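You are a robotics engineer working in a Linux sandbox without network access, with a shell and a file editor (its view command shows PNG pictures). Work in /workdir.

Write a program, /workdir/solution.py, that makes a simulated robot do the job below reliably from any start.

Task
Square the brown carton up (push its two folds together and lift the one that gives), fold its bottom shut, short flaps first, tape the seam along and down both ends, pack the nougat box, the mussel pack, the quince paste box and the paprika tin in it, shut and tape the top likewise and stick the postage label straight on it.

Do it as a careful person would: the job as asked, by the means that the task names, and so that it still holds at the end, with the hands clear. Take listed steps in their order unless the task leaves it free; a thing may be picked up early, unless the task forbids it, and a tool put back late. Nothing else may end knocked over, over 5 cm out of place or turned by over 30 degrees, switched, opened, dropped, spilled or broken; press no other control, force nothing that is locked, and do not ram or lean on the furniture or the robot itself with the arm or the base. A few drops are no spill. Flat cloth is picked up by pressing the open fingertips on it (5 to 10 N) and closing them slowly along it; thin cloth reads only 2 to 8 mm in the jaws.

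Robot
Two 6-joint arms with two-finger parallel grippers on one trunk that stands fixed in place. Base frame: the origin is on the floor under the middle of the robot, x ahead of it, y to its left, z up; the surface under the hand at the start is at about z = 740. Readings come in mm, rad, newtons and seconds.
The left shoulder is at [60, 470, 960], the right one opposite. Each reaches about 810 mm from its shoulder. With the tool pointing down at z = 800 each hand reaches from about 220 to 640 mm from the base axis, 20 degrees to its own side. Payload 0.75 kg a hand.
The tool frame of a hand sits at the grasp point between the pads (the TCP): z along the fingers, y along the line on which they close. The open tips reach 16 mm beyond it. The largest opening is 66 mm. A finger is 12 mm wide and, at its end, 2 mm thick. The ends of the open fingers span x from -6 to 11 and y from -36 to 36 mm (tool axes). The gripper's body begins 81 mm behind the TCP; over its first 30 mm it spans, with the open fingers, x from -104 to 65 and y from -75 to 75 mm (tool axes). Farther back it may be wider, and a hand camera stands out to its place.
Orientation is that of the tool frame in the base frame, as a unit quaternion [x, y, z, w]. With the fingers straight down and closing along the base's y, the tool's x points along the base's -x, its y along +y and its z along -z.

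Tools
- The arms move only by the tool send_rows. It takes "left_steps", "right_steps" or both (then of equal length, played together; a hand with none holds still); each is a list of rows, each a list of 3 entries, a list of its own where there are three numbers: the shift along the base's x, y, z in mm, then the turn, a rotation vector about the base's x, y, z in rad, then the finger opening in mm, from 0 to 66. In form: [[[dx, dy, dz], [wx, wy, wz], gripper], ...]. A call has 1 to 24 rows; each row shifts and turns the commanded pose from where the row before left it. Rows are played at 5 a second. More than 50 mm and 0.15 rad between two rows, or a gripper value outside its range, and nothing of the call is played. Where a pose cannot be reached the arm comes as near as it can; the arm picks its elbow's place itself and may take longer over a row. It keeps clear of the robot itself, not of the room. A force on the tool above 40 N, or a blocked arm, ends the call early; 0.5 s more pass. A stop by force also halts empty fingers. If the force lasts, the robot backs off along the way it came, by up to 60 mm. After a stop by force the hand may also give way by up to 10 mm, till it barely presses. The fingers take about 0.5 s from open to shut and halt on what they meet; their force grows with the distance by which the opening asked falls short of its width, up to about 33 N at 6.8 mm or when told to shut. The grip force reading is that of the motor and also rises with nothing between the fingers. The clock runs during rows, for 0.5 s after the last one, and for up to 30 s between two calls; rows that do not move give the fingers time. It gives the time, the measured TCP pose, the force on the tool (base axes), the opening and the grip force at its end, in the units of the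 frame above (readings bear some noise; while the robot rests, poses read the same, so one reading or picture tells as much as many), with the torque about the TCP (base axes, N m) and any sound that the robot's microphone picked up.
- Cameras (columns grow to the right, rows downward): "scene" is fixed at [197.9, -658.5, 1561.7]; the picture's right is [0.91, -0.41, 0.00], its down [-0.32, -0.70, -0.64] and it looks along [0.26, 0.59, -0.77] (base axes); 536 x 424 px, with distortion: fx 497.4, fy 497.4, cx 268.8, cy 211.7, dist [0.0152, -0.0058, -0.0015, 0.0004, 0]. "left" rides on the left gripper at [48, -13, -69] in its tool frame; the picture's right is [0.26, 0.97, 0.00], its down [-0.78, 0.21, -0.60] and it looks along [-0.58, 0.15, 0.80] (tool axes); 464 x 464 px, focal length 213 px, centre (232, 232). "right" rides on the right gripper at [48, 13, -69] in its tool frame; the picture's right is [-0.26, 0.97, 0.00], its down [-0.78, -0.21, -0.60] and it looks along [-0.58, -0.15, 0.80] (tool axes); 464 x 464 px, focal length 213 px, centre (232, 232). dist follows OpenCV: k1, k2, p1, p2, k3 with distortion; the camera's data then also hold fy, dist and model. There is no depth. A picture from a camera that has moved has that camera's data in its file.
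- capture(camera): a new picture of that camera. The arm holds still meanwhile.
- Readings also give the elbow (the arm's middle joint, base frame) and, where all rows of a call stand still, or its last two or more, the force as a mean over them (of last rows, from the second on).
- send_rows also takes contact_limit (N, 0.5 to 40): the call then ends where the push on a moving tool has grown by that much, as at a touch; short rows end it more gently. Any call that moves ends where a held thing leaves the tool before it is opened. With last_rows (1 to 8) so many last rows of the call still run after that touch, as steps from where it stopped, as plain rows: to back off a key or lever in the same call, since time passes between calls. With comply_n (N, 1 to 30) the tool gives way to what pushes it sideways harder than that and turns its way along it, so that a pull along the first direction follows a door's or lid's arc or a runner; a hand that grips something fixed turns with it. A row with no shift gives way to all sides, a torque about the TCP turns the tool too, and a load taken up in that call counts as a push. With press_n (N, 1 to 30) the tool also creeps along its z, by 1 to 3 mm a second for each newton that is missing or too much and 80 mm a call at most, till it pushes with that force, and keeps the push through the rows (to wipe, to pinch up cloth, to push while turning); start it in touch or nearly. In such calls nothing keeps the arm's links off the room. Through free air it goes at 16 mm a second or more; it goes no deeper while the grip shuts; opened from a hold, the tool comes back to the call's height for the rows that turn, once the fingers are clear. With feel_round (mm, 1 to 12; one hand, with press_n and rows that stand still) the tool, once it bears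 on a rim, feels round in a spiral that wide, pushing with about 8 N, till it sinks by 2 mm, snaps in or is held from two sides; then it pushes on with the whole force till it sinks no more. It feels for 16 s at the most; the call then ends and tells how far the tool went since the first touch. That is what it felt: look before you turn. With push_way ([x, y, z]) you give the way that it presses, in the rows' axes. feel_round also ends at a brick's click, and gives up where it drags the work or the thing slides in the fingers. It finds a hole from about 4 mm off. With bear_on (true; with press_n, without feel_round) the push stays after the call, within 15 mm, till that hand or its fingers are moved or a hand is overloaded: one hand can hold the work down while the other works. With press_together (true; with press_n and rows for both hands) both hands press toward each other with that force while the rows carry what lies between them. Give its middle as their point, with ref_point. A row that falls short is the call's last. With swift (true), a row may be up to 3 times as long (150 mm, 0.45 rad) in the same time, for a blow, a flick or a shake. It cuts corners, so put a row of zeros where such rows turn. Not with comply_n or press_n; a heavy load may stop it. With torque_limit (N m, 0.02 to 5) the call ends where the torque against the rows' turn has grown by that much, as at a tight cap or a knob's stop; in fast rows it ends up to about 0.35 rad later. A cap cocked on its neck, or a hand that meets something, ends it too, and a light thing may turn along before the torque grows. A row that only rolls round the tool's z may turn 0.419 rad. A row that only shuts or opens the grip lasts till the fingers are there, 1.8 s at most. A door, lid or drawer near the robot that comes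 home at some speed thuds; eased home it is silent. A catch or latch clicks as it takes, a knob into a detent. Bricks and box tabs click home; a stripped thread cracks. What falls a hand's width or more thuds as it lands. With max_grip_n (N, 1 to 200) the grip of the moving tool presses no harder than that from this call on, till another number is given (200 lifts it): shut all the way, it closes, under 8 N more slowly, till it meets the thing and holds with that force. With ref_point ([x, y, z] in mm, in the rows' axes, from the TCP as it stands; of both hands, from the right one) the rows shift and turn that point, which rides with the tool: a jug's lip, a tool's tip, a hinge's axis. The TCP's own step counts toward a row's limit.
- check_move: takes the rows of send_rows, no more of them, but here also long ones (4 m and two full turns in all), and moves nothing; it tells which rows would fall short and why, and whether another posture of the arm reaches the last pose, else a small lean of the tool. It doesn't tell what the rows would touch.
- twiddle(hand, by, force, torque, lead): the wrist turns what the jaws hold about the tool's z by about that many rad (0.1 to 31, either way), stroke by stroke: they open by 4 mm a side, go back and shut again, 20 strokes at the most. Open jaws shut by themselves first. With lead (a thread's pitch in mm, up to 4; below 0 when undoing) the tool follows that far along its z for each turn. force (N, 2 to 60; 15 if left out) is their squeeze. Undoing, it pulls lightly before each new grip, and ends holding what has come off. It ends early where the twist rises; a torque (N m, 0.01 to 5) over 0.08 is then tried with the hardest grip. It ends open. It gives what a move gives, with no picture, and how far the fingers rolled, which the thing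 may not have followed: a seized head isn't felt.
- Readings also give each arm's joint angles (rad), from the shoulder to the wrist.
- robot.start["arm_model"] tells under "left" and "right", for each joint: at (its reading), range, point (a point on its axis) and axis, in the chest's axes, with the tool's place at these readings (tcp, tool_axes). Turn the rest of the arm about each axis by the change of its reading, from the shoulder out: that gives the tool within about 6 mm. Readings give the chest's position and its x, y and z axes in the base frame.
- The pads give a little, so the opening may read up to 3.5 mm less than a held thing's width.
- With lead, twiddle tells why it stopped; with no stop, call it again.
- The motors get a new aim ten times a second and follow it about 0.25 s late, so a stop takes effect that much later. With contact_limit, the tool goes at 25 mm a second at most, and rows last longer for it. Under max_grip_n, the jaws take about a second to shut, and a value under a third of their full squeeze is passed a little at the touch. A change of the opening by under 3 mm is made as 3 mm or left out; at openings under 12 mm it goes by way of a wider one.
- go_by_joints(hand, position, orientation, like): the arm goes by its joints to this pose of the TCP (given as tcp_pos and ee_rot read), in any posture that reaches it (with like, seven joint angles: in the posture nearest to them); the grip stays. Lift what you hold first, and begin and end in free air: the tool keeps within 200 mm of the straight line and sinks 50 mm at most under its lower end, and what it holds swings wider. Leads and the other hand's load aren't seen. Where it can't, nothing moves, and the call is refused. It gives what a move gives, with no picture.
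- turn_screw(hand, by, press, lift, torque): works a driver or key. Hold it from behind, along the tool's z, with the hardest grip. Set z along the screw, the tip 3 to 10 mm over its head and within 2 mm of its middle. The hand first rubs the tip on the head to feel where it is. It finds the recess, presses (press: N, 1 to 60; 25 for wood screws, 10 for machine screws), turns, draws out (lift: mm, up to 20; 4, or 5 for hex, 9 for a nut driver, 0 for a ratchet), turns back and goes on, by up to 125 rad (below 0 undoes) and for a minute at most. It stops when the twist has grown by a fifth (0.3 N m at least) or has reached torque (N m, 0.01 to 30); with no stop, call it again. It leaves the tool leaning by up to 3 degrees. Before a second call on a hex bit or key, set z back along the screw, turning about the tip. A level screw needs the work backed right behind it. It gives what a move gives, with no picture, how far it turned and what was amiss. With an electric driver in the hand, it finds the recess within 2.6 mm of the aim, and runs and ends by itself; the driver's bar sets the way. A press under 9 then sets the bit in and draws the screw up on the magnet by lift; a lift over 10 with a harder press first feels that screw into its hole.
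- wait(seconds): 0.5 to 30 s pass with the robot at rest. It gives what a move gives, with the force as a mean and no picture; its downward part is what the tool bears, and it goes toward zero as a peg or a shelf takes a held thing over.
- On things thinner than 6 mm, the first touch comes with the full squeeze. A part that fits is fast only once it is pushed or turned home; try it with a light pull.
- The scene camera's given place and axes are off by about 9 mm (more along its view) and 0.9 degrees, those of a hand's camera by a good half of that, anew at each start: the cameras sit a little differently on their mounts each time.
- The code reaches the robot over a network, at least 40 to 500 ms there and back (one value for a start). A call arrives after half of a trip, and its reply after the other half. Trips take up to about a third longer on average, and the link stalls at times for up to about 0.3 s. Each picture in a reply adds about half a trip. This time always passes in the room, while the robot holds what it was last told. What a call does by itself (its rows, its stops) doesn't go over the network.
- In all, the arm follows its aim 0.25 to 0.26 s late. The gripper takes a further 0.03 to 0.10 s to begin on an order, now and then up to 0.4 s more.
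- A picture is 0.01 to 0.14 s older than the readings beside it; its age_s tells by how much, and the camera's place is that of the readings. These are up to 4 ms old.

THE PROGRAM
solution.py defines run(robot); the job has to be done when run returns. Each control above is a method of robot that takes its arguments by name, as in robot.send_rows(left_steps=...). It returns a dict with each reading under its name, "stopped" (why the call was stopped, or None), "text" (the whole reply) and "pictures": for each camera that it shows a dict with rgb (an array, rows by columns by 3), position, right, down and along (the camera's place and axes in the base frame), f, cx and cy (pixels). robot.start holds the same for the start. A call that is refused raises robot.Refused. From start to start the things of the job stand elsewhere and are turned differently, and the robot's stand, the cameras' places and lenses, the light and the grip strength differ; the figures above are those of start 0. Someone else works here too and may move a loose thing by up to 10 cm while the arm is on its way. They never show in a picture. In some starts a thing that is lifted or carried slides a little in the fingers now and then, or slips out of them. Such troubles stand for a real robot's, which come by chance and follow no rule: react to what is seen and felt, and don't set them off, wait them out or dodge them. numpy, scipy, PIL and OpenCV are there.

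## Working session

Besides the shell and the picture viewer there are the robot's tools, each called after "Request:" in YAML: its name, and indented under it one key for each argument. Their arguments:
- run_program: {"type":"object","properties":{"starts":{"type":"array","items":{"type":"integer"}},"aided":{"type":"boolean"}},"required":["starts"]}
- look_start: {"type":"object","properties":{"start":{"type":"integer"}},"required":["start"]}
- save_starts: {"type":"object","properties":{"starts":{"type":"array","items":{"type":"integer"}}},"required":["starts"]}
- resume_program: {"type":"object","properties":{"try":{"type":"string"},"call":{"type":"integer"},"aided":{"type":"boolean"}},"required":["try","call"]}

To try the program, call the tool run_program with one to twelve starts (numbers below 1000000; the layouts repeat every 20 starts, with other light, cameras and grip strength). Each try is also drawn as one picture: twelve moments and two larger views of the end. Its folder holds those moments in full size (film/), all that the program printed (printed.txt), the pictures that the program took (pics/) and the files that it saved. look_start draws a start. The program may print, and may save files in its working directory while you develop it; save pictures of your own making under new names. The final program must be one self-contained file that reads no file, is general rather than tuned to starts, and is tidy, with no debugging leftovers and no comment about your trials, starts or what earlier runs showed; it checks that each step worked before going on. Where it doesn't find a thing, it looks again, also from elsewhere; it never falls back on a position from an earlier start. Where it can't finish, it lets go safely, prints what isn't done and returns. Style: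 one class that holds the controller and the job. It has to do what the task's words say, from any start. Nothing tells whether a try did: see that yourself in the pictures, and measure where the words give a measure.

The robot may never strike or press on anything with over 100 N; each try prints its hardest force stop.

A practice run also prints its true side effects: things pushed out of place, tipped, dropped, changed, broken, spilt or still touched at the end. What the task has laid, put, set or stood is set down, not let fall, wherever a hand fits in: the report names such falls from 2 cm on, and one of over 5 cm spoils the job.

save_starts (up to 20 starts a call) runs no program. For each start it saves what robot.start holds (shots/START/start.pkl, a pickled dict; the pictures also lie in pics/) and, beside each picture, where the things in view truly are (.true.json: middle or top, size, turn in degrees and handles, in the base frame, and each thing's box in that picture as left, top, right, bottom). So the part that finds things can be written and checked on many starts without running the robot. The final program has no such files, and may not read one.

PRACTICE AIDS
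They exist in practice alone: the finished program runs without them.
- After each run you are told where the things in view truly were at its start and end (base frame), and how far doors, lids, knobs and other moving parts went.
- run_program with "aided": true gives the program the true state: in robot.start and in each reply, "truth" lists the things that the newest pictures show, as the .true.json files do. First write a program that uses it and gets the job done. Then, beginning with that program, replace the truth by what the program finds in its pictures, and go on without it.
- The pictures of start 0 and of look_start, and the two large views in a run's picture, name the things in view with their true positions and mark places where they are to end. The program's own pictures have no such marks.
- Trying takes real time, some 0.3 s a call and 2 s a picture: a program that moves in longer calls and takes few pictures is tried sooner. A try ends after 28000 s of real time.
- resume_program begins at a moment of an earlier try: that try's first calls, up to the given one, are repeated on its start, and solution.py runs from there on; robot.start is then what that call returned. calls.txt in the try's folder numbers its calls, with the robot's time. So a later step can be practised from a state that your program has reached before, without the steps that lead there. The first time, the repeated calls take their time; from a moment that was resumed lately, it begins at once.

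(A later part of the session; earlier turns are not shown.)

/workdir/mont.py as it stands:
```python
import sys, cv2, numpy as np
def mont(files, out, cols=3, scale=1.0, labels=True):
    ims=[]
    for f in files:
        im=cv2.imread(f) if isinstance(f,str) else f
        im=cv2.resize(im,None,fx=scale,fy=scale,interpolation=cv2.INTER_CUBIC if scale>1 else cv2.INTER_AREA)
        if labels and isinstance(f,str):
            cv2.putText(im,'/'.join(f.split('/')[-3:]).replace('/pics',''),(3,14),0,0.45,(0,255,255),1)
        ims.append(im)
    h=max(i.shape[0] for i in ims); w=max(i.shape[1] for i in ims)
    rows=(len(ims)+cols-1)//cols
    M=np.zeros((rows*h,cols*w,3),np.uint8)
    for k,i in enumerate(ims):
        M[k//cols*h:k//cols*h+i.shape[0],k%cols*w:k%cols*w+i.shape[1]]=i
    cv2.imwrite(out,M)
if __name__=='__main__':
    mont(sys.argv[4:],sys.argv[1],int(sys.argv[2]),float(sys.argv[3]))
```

```bash
cd /workdir; sed -n '/== packing/,$p' runs/092_start2/log.txt | cut -c1-175 | grep -v "set_about\|true  " | sed -n '14,200p'
```

```text
    [328] carry:1632 r 382 -388 877 e -1 -1 -2 F -8 2 10 gap 2.5 
    [329] carry:1634 r 382 -388 875 e -1 -2 -4 F -3 -2 4 gap 36.5 
    [330] carry:1635 r 378 -423 903 e -1 -2 -4 F 0 1 -8 gap 36.5 
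   [335] fit 0.35 c 395 -269 792 yaw 173.5 up -0 100 0 th 90 fl 90 90 90 90 | -51 0 -48 0 (lrs, 1 s)
CK pack_next  call 336 t 651
   [338] spot nougat box moved 0.6 e 0.50 c 0.41 335 96 750 -8 err -0 1 0 -0.1 tilt 0
    [339] approach:1409 l 337 97 800 e 2 1 1 F 3 -4 4 
    [343] grasp:1429 l 337 97 772 e 1 2 -2 F 3 -4 4 
    [346] grasp:1433 l 337 97 775 e 1 2 0 F 7 -8 0 gap 50.2 
    [347] grasp:1440 l 336 97 787 e 1 2 -2 F 0 -0 -10 gap 50.2 
    [348] grasp:1441 l 335 98 840 e -0 3 -4 F -2 1 -9 gap 50.2 
    [350] move_good:2212 l 270 -19 800 e -1 1 -1 F 2 -5 3 gap 50.2 
    [351] move_good:2212 l 270 -20 776 e -1 0 -2 F 2 -4 2 gap 50.2 
    [355] move_good:2214 l 273 -22 768 e 2 -2 5 F 1 0 2 gap 50.2 
    [356] let_go:1445 l 273 -22 768 e 2 -2 5 F -3 8 2 gap 62.2 
    [357] move_good:2217 l 273 -22 842 e 2 -2 5 F -2 3 -7 gap 62.2 
   [358] spot nougat box moved 2.4 e 0.63 c 0.45 272 -22 742 165 err -1 0 0 -0.5 tilt 0
CK pack_next  call 359 t 683
   [363] spot nougat box moved 2.0 e 0.60 c 0.36 273 -24 742 165 err -1 -1 0 -0.1 tilt 0
    [364] approach:1409 r 260 -21 790 e 1 -1 -2 F 1 2 4 
    [367] grasp:1429 r 260 -23 764 e 1 -3 -3 F 1 2 4 
    [370] grasp:1433 r 262 -19 767 e 2 1 0 F 4 7 0 gap 50.2 
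    [371] grasp:1440 r 261 -22 778 e 1 -2 -5 F -1 -1 -8 gap 50.2 
    [372] grasp:1441 r 261 -22 832 e 2 -2 -5 F -1 0 -8 gap 50.2 
    [374] move_good:2212 r 353 -251 889 e 0 -1 -3 F 1 0 2 gap 50.2 
    [376] move_good:2212 r 347 -250 809 e -1 -0 -3 F 2 1 3 gap 50.2 
    [379] move_good:2214 r 345 -250 782 e 1 -1 0 F 1 -1 4 gap 50.2 
    [380] let_go:1445 r 345 -250 781 e 0 -1 -1 F 3 0 4 gap 62.2 
    [381] move_good:2217 r 353 -252 974 e 1 -2 -3 F 1 1 -6 gap 62.2 
   [382] spot nougat box moved 5.7 e 0.71 c 0.10 337 -260 749 84 err -0 -0 0 0.4 tilt 0
   [385] fit 0.36 c 397 -268 792 yaw 172.7 up -0 100 0 th 90 fl 90 90 90 90 | -51 114 -48 0 (rs, 1 s)
CK pack_next  call 386 t 728
   [388] spot mussel pack moved 0.4 e 0.69 c 0.19 334 182 750 -12 err 0 0 0 -0.0 tilt 0
    [389] approach:1409 l 333 179 805 e -1 -1 1 F 2 -3 4 
    [390] grasp:1429 l 333 178 780 e -1 -1 0 F 2 -3 4 
    [391] grasp:1433 l 333 179 780 e -0 -0 0 F -3 3 6 gap 57.0 
    [392] grasp:1440 l 333 180 793 e -1 0 -2 F -1 2 -9 gap 57.2 
    [393] grasp:1441 l 333 180 847 e -1 0 -3 F -2 2 -9 gap 57.2 
    [395] move_good:2212 l 285 -5 805 e -0 1 -2 F 2 -5 3 gap 57.2 
    [398] move_good:2212 l 284 -5 782 e -1 1 -2 F 2 -3 3 gap 57.2 
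    [401] move_good:2214 l 285 -5 770 e -0 0 1 F 0 0 8 gap 55.5 
    [402] let_go:1445 l 285 -5 767 e -1 1 -2 F 0 -2 3 
    [403] move_good:2217 l 285 -6 842 e 0 -0 0 F -2 2 -7 
   [404] spot mussel pack moved 0.6 e 0.69 c 0.12 286 -5 742 135 err -0 1 0 -0.5 tilt 0
CK pack_next  call 405 t 754
   [408] spot mussel pack moved 4.6 e 0.70 c 0.28 287 -9 742 136 err 0 -2 0 0.5 tilt 0
    [409] approach:1409 r 282 -5 796 e 1 -2 -1 F 0 2 5 
    [413] grasp:1429 r 278 -3 771 e -3 1 -1 F -1 -3 4 
    [417] grasp:1433 r 280 -6 772 e -1 -2 -1 F -0 1 0 gap 54.8 
    [418] grasp:1440 r 281 -4 783 e -1 -1 -4 F -0 1 -9 gap 54.8 
    [419] grasp:1441 r 280 -4 839 e -1 -0 -4 F -0 -0 -9 gap 54.8 
    [421] move_good:2212 r 442 -268 894 e -1 -3 -4 F 2 0 3 gap 54.8 
    [424] move_good:2212 r 447 -266 816 e 0 -0 -1 F 2 1 5 gap 54.8 
    [425] move_good:2214 r 452 -266 787 e 1 1 -1 F -9 -5 5 gap 54.8 
    [426] let_go:1445 r 454 -265 787 e 3 1 -0 F -4 -3 5 
    [427] move_good:2217 r 441 -264 979 e -2 2 -3 F 2 2 -6 
   [428] spot mussel pack moved 8.0 e 0.71 c 0.37 457 -273 749 85 err -1 -2 0 0.7 tilt 0
   [431] fit 0.39 c 397 -268 792 yaw 172.7 up -0 100 0 th 90 fl 90 90 90 90 | -51 114 -48 0 (rs, 1 s)
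CK pack_next  call 432 t 800
   [434] spot quince paste box moved 1.0 e 0.64 c 0.52 475 260 750 77 err 1 0 0 0.1 tilt 0
    [435] approach:1409 l 474 260 813 e -1 -0 -0 F 4 -1 4 
    [436] grasp:1429 l 474 259 788 e -1 -1 -0 F 4 -2 4 
    [437] grasp:1433 l 473 259 786 e -2 -1 -2 F 3 -1 3 gap 0.0 
    [438] grasp:1435 l 473 259 786 e -2 -1 -3 F -3 1 2 
  FAILED pack_next  : the quince paste box was missed @ grasp:1436 < move_good:2209 < pack_next:2245
    [439] withdraw:1481 l 474 259 858 e -1 -1 -1 F -3 2 -7 
   [444] fit 0.42 c 395 -267 792 yaw 172.7 up -0 100 0 th 90 fl 90 90 90 90 | -51 114 -48 0 (lrs, 1 s)
CK pack_next  call 445 t 825
   [447] spot quince paste box moved 58.6 e 0.55 c 0.46 461 316 750 76 err 1 1 0 -0.4 tilt 0
   [449] spot quince paste box moved 1.1 e 0.65 c 0.47 460 315 750 76 err 1 0 0 -0.4 tilt 0
    [450] approach:1409 l 466 314 807 e 0 -1 1 F 3 -1 4 
    [451] grasp:1429 l 465 313 782 e -0 -1 0 F 1 -1 4 
    [452] grasp:1433 l 465 313 781 e -0 -1 -1 F 5 -0 8 gap 53.8 
    [453] grasp:1440 l 465 314 795 e -1 -0 -2 F -1 2 -8 gap 50.8 
    [454] grasp:1441 l 465 313 849 e -0 -1 -2 F -2 2 -8 gap 51.0 
    [456] move_good:2212 l 288 -4 808 e 0 1 -2 F 3 -4 3 gap 49.8 
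    [457] move_good:2212 l 288 -4 785 e -0 1 -1 F 3 -5 4 gap 49.8 
    [458] move_good:2214 l 289 -7 778 e 0 -2 7 F 2 -4 14 gap 49.8 
    [459] let_go:1445 l 287 -5 769 e -1 0 -2 F 4 -5 4 gap 59.8 
    [460] move_good:2217 l 288 -4 844 e -0 1 -1 F -1 3 -7 gap 59.8 
   [461] spot quince paste box moved 2.5 e 0.67 c 0.47 288 -6 742 91 err -0 1 0 0.1 tilt 0
CK pack_next  call 462 t 851
   tight right plan_move carton flap 11 -4 @8 (13 39 -27); carton flap 12 -4 @8 (-95 -15 -107)
   [465] spot quince paste box moved 2.1 e 0.69 c 0.42 288 -7 742 91 err 0 -1 0 0.7 tilt 0
   tight right plan_move carton flap 11 -4 @8 (13 39 -27); carton flap 12 -4 @8 (-95 -15 -107)
    [466] approach:1409 r 289 -9 804 e 1 -1 -2 F 1 1 4 
    [468] grasp:1429 r 287 -8 779 e -1 -1 -1 F 1 2 4 
    [469] grasp:1433 r 287 -9 777 e -1 -1 -3 F -2 -4 6 gap 48.2 
    [470] grasp:1440 r 288 -8 790 e -0 -0 -5 F -0 -1 -9 gap 48.2 
    [471] grasp:1441 r 287 -8 846 e -1 -1 -5 F 1 0 -9 gap 48.2 
    [473] move_good:2212 r 400 -242 894 e 1 -2 -4 F 1 2 4 gap 48.2 
    [476] move_good:2212 r 400 -240 818 e 1 -0 -0 F 1 2 3 gap 48.2 
    [477] move_good:2214 r 400 -238 789 e 1 1 1 F 1 2 5 gap 48.2 
    [478] let_go:1445 r 400 -238 789 e 1 2 1 F 3 3 6 gap 60.2 
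    [479] move_good:2217 r 399 -241 980 e 0 -1 -3 F 2 1 -7 gap 60.2 
   [480] spot quince paste box moved 3.5 e 0.64 c 0.15 401 -237 749 83 err -0 -1 3 0.2 tilt 0
   [483] fit 0.38 c 397 -269 792 yaw 172.7 up -0 100 0 th 90 fl 90 90 90 90 | -51 114 -48 0 (rs, 1 s)
CK pack_next  call 484 t 887
   [486] spot paprika tin moved 0.4 e 0.59 c 0.25 455 142 750 176 err 0 -0 0 -1.0 tilt 0
    [487] approach:1409 l 455 141 835 e 0 -1 0 F 4 -3 4 gap 59.8 
    [488] grasp:1429 l 455 142 809 e -0 -0 -0 F 2 -2 3 gap 59.8 
    [489] grasp:1433 l 455 142 806 e 0 1 -4 F -5 4 2 gap 37.5 
    [490] grasp:1440 l 456 143 823 e 1 1 -1 F -3 2 -7 gap 38.5 
    [491] grasp:1441 l 455 144 877 e -0 2 -3 F -2 2 -8 gap 37.5 
    [493] move_good:2212 l 287 -4 835 e 1 1 -1 F 3 -4 3 gap 37.5 
    [494] move_good:2212 l 287 -4 815 e 1 1 2 F 3 -4 8 gap 37.8 
    [496] move_good:2214 l 288 -8 808 e 2 -3 10 F 3 -4 12 gap 38.0 
    [497] let_go:1445 l 285 -6 797 e -1 -1 -2 F 2 -4 5 gap 47.8 
    [498] move_good:2217 l 285 -4 869 e -1 1 -2 F -1 3 -8 gap 47.8 
   [499] spot paprika tin moved 2.0 e 0.60 c 0.17 287 -6 742 119 err 0 -0 0 -1.4 tilt 0
CK pack_next  call 500 t 911
   [503] spot paprika tin moved 3.2 e 0.55 c 0.12 287 -7 742 121 err -0 -1 0 0.7 tilt 0
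    [504] approach:1409 r 286 -8 825 e -1 -1 -2 F 1 2 4 gap 59.0 
    [507] grasp:1429 r 286 -8 798 e -0 -1 -4 F 1 3 4 gap 59.0 
    [510] grasp:1433 r 287 -7 801 e 0 -1 -1 F 4 9 1 gap 37.5 
    [511] grasp:1440 r 287 -7 815 e 0 -0 -2 F 1 3 -9 gap 37.5 
    [512] grasp:1441 r 287 -8 869 e -0 -1 -3 F -0 0 -7 gap 37.5 
  [513] STOPPED stopped in row 5 (right hand): the held thing left the tool; the commanded pose is now the measured one
  [513] ! heard thud
  FAILED pack_next  : stopped in row 5 (right hand): the held thing left the tool; the commanded pose is now the measured one @ follow:919 < pass_through:1136 < travel:1151 < 
    [514] withdraw:1471 r 352 -47 951 e -0 1 0 F -0 1 -0 gap 33.0 
    [515] withdraw:1471 l 279 519 1049 e 0 -0 0 F -0 1 0 
    [516] withdraw:1471 r 352 -47 951 e -0 -0 0 F -5 -8 -3 gap 58.0 
   [522] spot paprika tin moved None e 0.03 c 0.13 287 -7 742 121 err 6 64 14 6.7 tilt 90
   [527] spot paprika tin moved None e -0.00 c 0.14 287 -7 742 121 err 6 64 14 6.7 tilt 90
   [534] spot paprika tin moved None e 0.01 c 0.14 287 -7 742 121 err 6 64 14 6.7 tilt 90
GAVE UP the paprika tin is not to be found @ find_again:1318 < attempt:1503 < pack:2270
end t 981 calls 537
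```

```bash
cd /workdir; cat src/14_match.py; cat ed.py; cat lg.sh; cat dryall.sh; wc -l dry.py
```

```text
def edge_fields(view):
    """Three ever sharper maps of how surely an edge runs through each pixel, by its doubled angle."""
    smooth = cv2.GaussianBlur(view.tone, (0, 0), 0.6)
    across, down = (cv2.Sobel(smooth, cv2.CV_32F, 1 - k, k) / 8 for k in range(2))
    xx, yy, xy = ((a * b).sum(-1) for a, b in ((across, across), (down, down), (across, down)))
    field = np.stack([xx - yy, 2 * xy], -1) * (view.clear / (xx + yy + 0.03 ** 2))[..., None]
    return [np.dstack([cv2.GaussianBlur(field, (0, 0), blur), view.clear]) for blur in (3.0, 1.5, 0.7)]


def strokes(starts, ends, step=9.0):
    """Points along straight edges, each with the edge's direction: rows of six numbers."""
    rows = []
    for start, end in zip(np.array(starts, float), np.array(ends, float)):
        count = max(int(norm(end - start) / step), 1)
        part = (np.arange(count)[:, None] + 0.5) / count
        rows.append(np.hstack([start + part * (end - start), np.tile(unit(end - start), (count, 1))]))
    return np.vstack(rows)


def box_edges(b, step=9.0):
    """The edges of a box; those of a thin one are the rim of its middle plane."""
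    half = np.where(b.half < 2.5, 0, b.half)
    corners = np.unique(np.array(list(itertools.product((-1, 1), repeat=3))) * half, axis=0)
    pairs = np.array([(p, q) for p, q in itertools.combinations(corners, 2) if (p != q).sum() == 1])
    return strokes(*(pairs @ b.rot.T + b.centre).swapaxes(0, 1), step)


def ring(centre, radius):
    corners = vec(*centre) + radius * spin(Z, np.arange(0, 361, 12.0)) @ X
    return strokes(corners[:-1], corners[1:], radius)


def spots(colour, xs, ys, z):
    """Places on a level face, each with the tones that it should show and their spread."""
    points = plane(xs, ys, z).reshape(-1, 3)
    return np.hstack([points, np.tile(np.ravel(COLOURS[colour]), (len(points), 1))])


def hidden(points, eye, boxes):
    """Which points lie behind one of the boxes as seen from eye."""
    way = unit(eye - points)
    result = np.zeros(points.shape[:-1], bool)
    for b in boxes:
        start, slope = (points - b.centre) @ b.rot, way @ b.rot + 1e-9
        first, last = np.sort([(side * (b.half - 0.4) - start) / slope for side in (-1, 1)], 0)
        result |= np.maximum(first.max(-1), 0) < last.min(-1)
    return result


def edge_votes(view, points, ways, level):
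    """How well edges show at points of the world (-1 to 1), and whether the view can tell."""
    pixels = project(view, points)
    way = project(view, points + ways) - pixels
    x, y = way[..., 0], way[..., 1]
    field = sample(view.edges[level], pixels)
    return (field[..., 0] * (y * y - x * x) - field[..., 1] * 2 * x * y) / (x * x + y * y + 1e-3), field[..., 2]


def colour_votes(view, points, colours):
    """How well points of the world show their colours (0 to 1), and whether the view can tell."""
    pixels = project(view, points)
    off = (sample(view.tone, pixels) - colours[..., :3]) / colours[..., 3:]
    known = sample(view.clear, pixels) * ((view.pos - points)[..., 2] > 0.35 * norm(view.pos - points))
    return known * np.exp(-0.5 * (off * off).sum(-1)), known


def placed(points, places, shift=True):
    """Points of a thing at each of its places, which are rows of x, y, z and yaw."""
    turned = points @ np.swapaxes(about(2, np.radians(places[..., 3])), -1, -2)
    return turned + places[..., None, :3] * shift


def agreement(shape, places, views, level, near=None):
    """How well a shape's edges and colours show at each of its places.

    What each view can see of the shape is worked out for the place near; without it, only what
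    shows from above is used.
    """
    sums = np.zeros((4, len(places)))
    for view in views:
        eye = 1e5 * Z if near is None else (view.pos - near[:3]) @ spin(Z, near[3])
        edges, marks = (rows[~hidden(rows[:, :3], eye, shape.boxes)] for rows in (shape.edges, shape.spots))
        if near is None:
            edges = edges[::len(edges) // 40 + 1]
        votes = edge_votes(view, placed(edges[:, :3], places), placed(edges[:, 3:], places, False), level)
        sums += np.array([vote.sum(-1) for vote in votes + colour_votes(view, placed(marks[:, :3], places), marks[:, 3:])])
    return sums[0] / (sums[1] + 0.2 * len(shape.edges)), sums[2] / (sums[3] + 0.3 * len(shape.spots) + 1e-6)


def best_views(shape, place, views, count=8):
    """The views that show a thing best."""
    points = placed(shape.edges[:, :3], place)
    worth = [sample(v.clear, project(v, points)).mean() * v.focal[0] / max(norm(v.pos - place[:3]), 250) for v in views]
    return [views[i] for i in np.argsort(worth)[::-1][:count] if worth[i] > 0]


def refine(shape, place, views, height=False, first=0):
    """Moves a shape from a rough place to where it fits best; gives the place and how well it fits."""
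    views = best_views(shape, place, views)
    degree = np.degrees(1 / norm(shape.edges[:, :2]).mean())
    moves = np.column_stack(grid(*[[0, -1, 1]] * 2, [0, -1, 1] if height else [0], [0, -degree, degree]))
    for level, step in ((0, 5.0), (1, 2.0), (2, 1.0), (2, 0.4))[first:]:
        for _ in range(8):
            edge, colour = agreement(shape, place + step * moves, views, level, place)
            best = np.argmax(edge + 0.3 * colour * (level == 0))
            place = place + step * moves[best]
            if not best:
                break
    return Record(place=place, edge=edge[best], colour=colour[best], score=edge[best] + 0.6 * colour[best])


def search(shape, views, low, high, z, yaws, tries=4):
    """The best fit of a shape whose origin lies within a level rectangle."""
    step = np.clip(norm(shape.edges[:, :2]).mean() / 8, 7, 12)
    places = np.column_stack(grid(np.arange(low[0], high[0], step), np.arange(low[1], high[1], step), [z], yaws))
    marks = shape.spots[::len(shape.spots) // 8 + 1]
    if len(places) > 3000:
        votes = np.sum([colour_votes(v, placed(marks[:, :3], places), marks[:, 3:]) for v in views], 0)
        places = places[np.argsort((votes[0] / (votes[1] + 0.5)).sum(-1))[-3000:]]
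    edge, colour = agreement(shape, places, views, 0)
    score, fits = edge + 0.3 * colour, []
    for _ in range(tries):
        place = places[np.argmax(score)]
        fits.append(refine(shape, place, views))
        score[(norm(places[:, :2] - place[:2]) < 2.5 * step) & (np.abs(places[:, 3] - place[3]) < 25)] = -1
    return max(fits, key=lambda fit: fit.score)
def sub(f,a,b,n=1):
    f=f if '.' in f else __import__('glob').glob('/workdir/src/%s*'%f)[0]
    s=open(f).read(); assert a in s,(f,a); assert n==0 or s.count(a)==1,('ambiguous',f,a); open(f,'w').write(s.replace(a,b))
def between_(f,a,b,new):
    f=f if '.' in f else __import__('glob').glob('/workdir/src/%s*'%f)[0]
    s=open(f).read(); i=s.index(a); j=s.index(b,i+1) if b else len(s); open(f,'w').write(s[:i]+new+s[j:])
#!/bin/bash
# compact log: lg.sh RUN [v]  (v: with motion lines)
R=$(ls -d /workdir/runs/$1* | head -1)
if [ "$2" = v ]; then cat $R/log.txt; else grep -v '^    \[' $R/log.txt; fi | sed -e 's/up [-0-9]* [-0-9]* [-0-9]* //' -e 's/^ *true  *c [-0-9]* [-0-9]* [-0-9]* yaw [-0-9.]* /   T /' | awk '/^   T /{printf " ##%s\n",$0;p=0;next}{if(p)printf "\n";printf "%s",$0;p=1}END{print ""}' | cut -c1-${W:-230}
#!/bin/bash
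export OMP_NUM_THREADS=1 OPENBLAS_NUM_THREADS=1
cd /workdir; echo ${@:-$(seq 0 19)} | tr ' ' '\n' | xargs -P2 -I{} sh -c 'timeout 400 python3 dry.py {} > v/dry{}.txt 2>&1'
for n in ${@:-$(seq 0 19)}; do echo "$n: $(grep -h 'GAVE UP\|Error\|^end' v/dry$n.txt | cut -c1-150 | tr '\n' ' ') | $(grep -h '  place' v/dry$n.txt | awk '{printf "%s,%s,%s:%s  ",$2,$3,$4,$6}')"; done
46 dry.py
```

```bash
cd /workdir; cat dry.py; python3 mont.py v/a.png 3 1.0 $(ls runs/092_start2/pics/*.png | tail -9)
```

```text
exec(open('/workdir/dev.py').read())
class Fake:
    class Refused(Exception): pass
    def __init__(s,n): s.start=pickle.load(open('/workdir/shots/%d/start.pkl'%n,'rb'))
class Dry(Dev):
    rows=0
    def call(s,name,**kw):
        s.n+=1; r=dict(s.now); r['stopped']=None
        k=max([len(v) for n,v in kw.items() if n.endswith('_steps')]+[0]); r['t']+=k/5+.8+kw.get('seconds',0)+3*(name=='go_by_joints')
        for h in SIDE:
            p,R=forward(h,s.aim[h]); r[h+'_tcp_pos']=p.tolist(); r[h+'_ee_rot']=Rotation.from_matrix(R).as_quat().tolist(); r[h+'_joint angles']=np.insert(s.aim[h],2,0).tolist()
            r[h+'_finger_gap']=max(s.grip[h],s.width.get(h,0))
        s.now=r; s.heard+='rip snap'; return r
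    width={}
    def grasp(s,name,stroke,width,*a):
        s.width={stroke.hand:width}; Packer.grasp(s,name,stroke,width,*a)
    def unload(s,h): s.width={}; return Packer.unload(s,h)
    def snapshot(s,c): s.call('capture'); return None
    def ck(s,name=''): say('CK',name,'t %.0f'%s.now['t'],'cpu %.0f'%(time.process_time()-s.t0))
    def match_carton(s,guesses,views,**f): return changed(guesses[0],score=1)
    def spot(s,n,views): s.note(n,s.things[n].shape,s.things[n].place); return 0
    def check_carton(s,views): pass
    def pinch_flap(s): s.set_grip("right",0)
    def buckle(s,*a): Packer.buckle(s,*a); return True
    def see_flat(s): s.look(vec(*s.carton.pos[:2],s.table),0,distance=340); return True
    def tape_cover(s):
        top, ahead, left = lid(s.carton)
        for way in (1,-1): s.peek("right", top + way * HALF_LONG * ahead, heading(way * ahead - 0.7 * left), 40, 200)
        return [1]
    def survey(s):
        s.__dict__.update(pickle.load(open('/workdir/v/map%d.pkl'%s.layout,'rb'))); s.homes={}
        for h in SIDE: s.restart(h); s.rest(h)
    def free_hands(s):
        pickle.dump({k:v for k,v in s.__dict__.items() if k not in('robot','troubles')},open('/workdir/v/dry%d.pkl'%s.layout,'wb')); return Packer.free_hands(s)
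    def attempt(s,step,*a):
        s.ck(step.__name__+' '+' '.join(str(x) if not isinstance(x,Record) else I(x.pos[:2]) for x in a)); step(*a)
def load(n):
    global _log; _log=sys.stdout
    d=Dry(Fake(n)); d.__dict__.update(pickle.load(open('/workdir/v/dry%d.pkl'%n,'rb'))); d.t0=time.process_time(); return d
if __name__=='__main__' and len(sys.argv)>1:
    _log=sys.stdout
    for n in map(int,sys.argv[1:]):
        say('######## layout',n); d=Dry(Fake(n)); d.layout=n; d.t0=time.process_time()
        try: d.work()
        except Exception: say(traceback.format_exc())
        say('end t %.0f calls %d cpu %.0f'%(d.now['t'],d.n,time.process_time()-d.t0))
```

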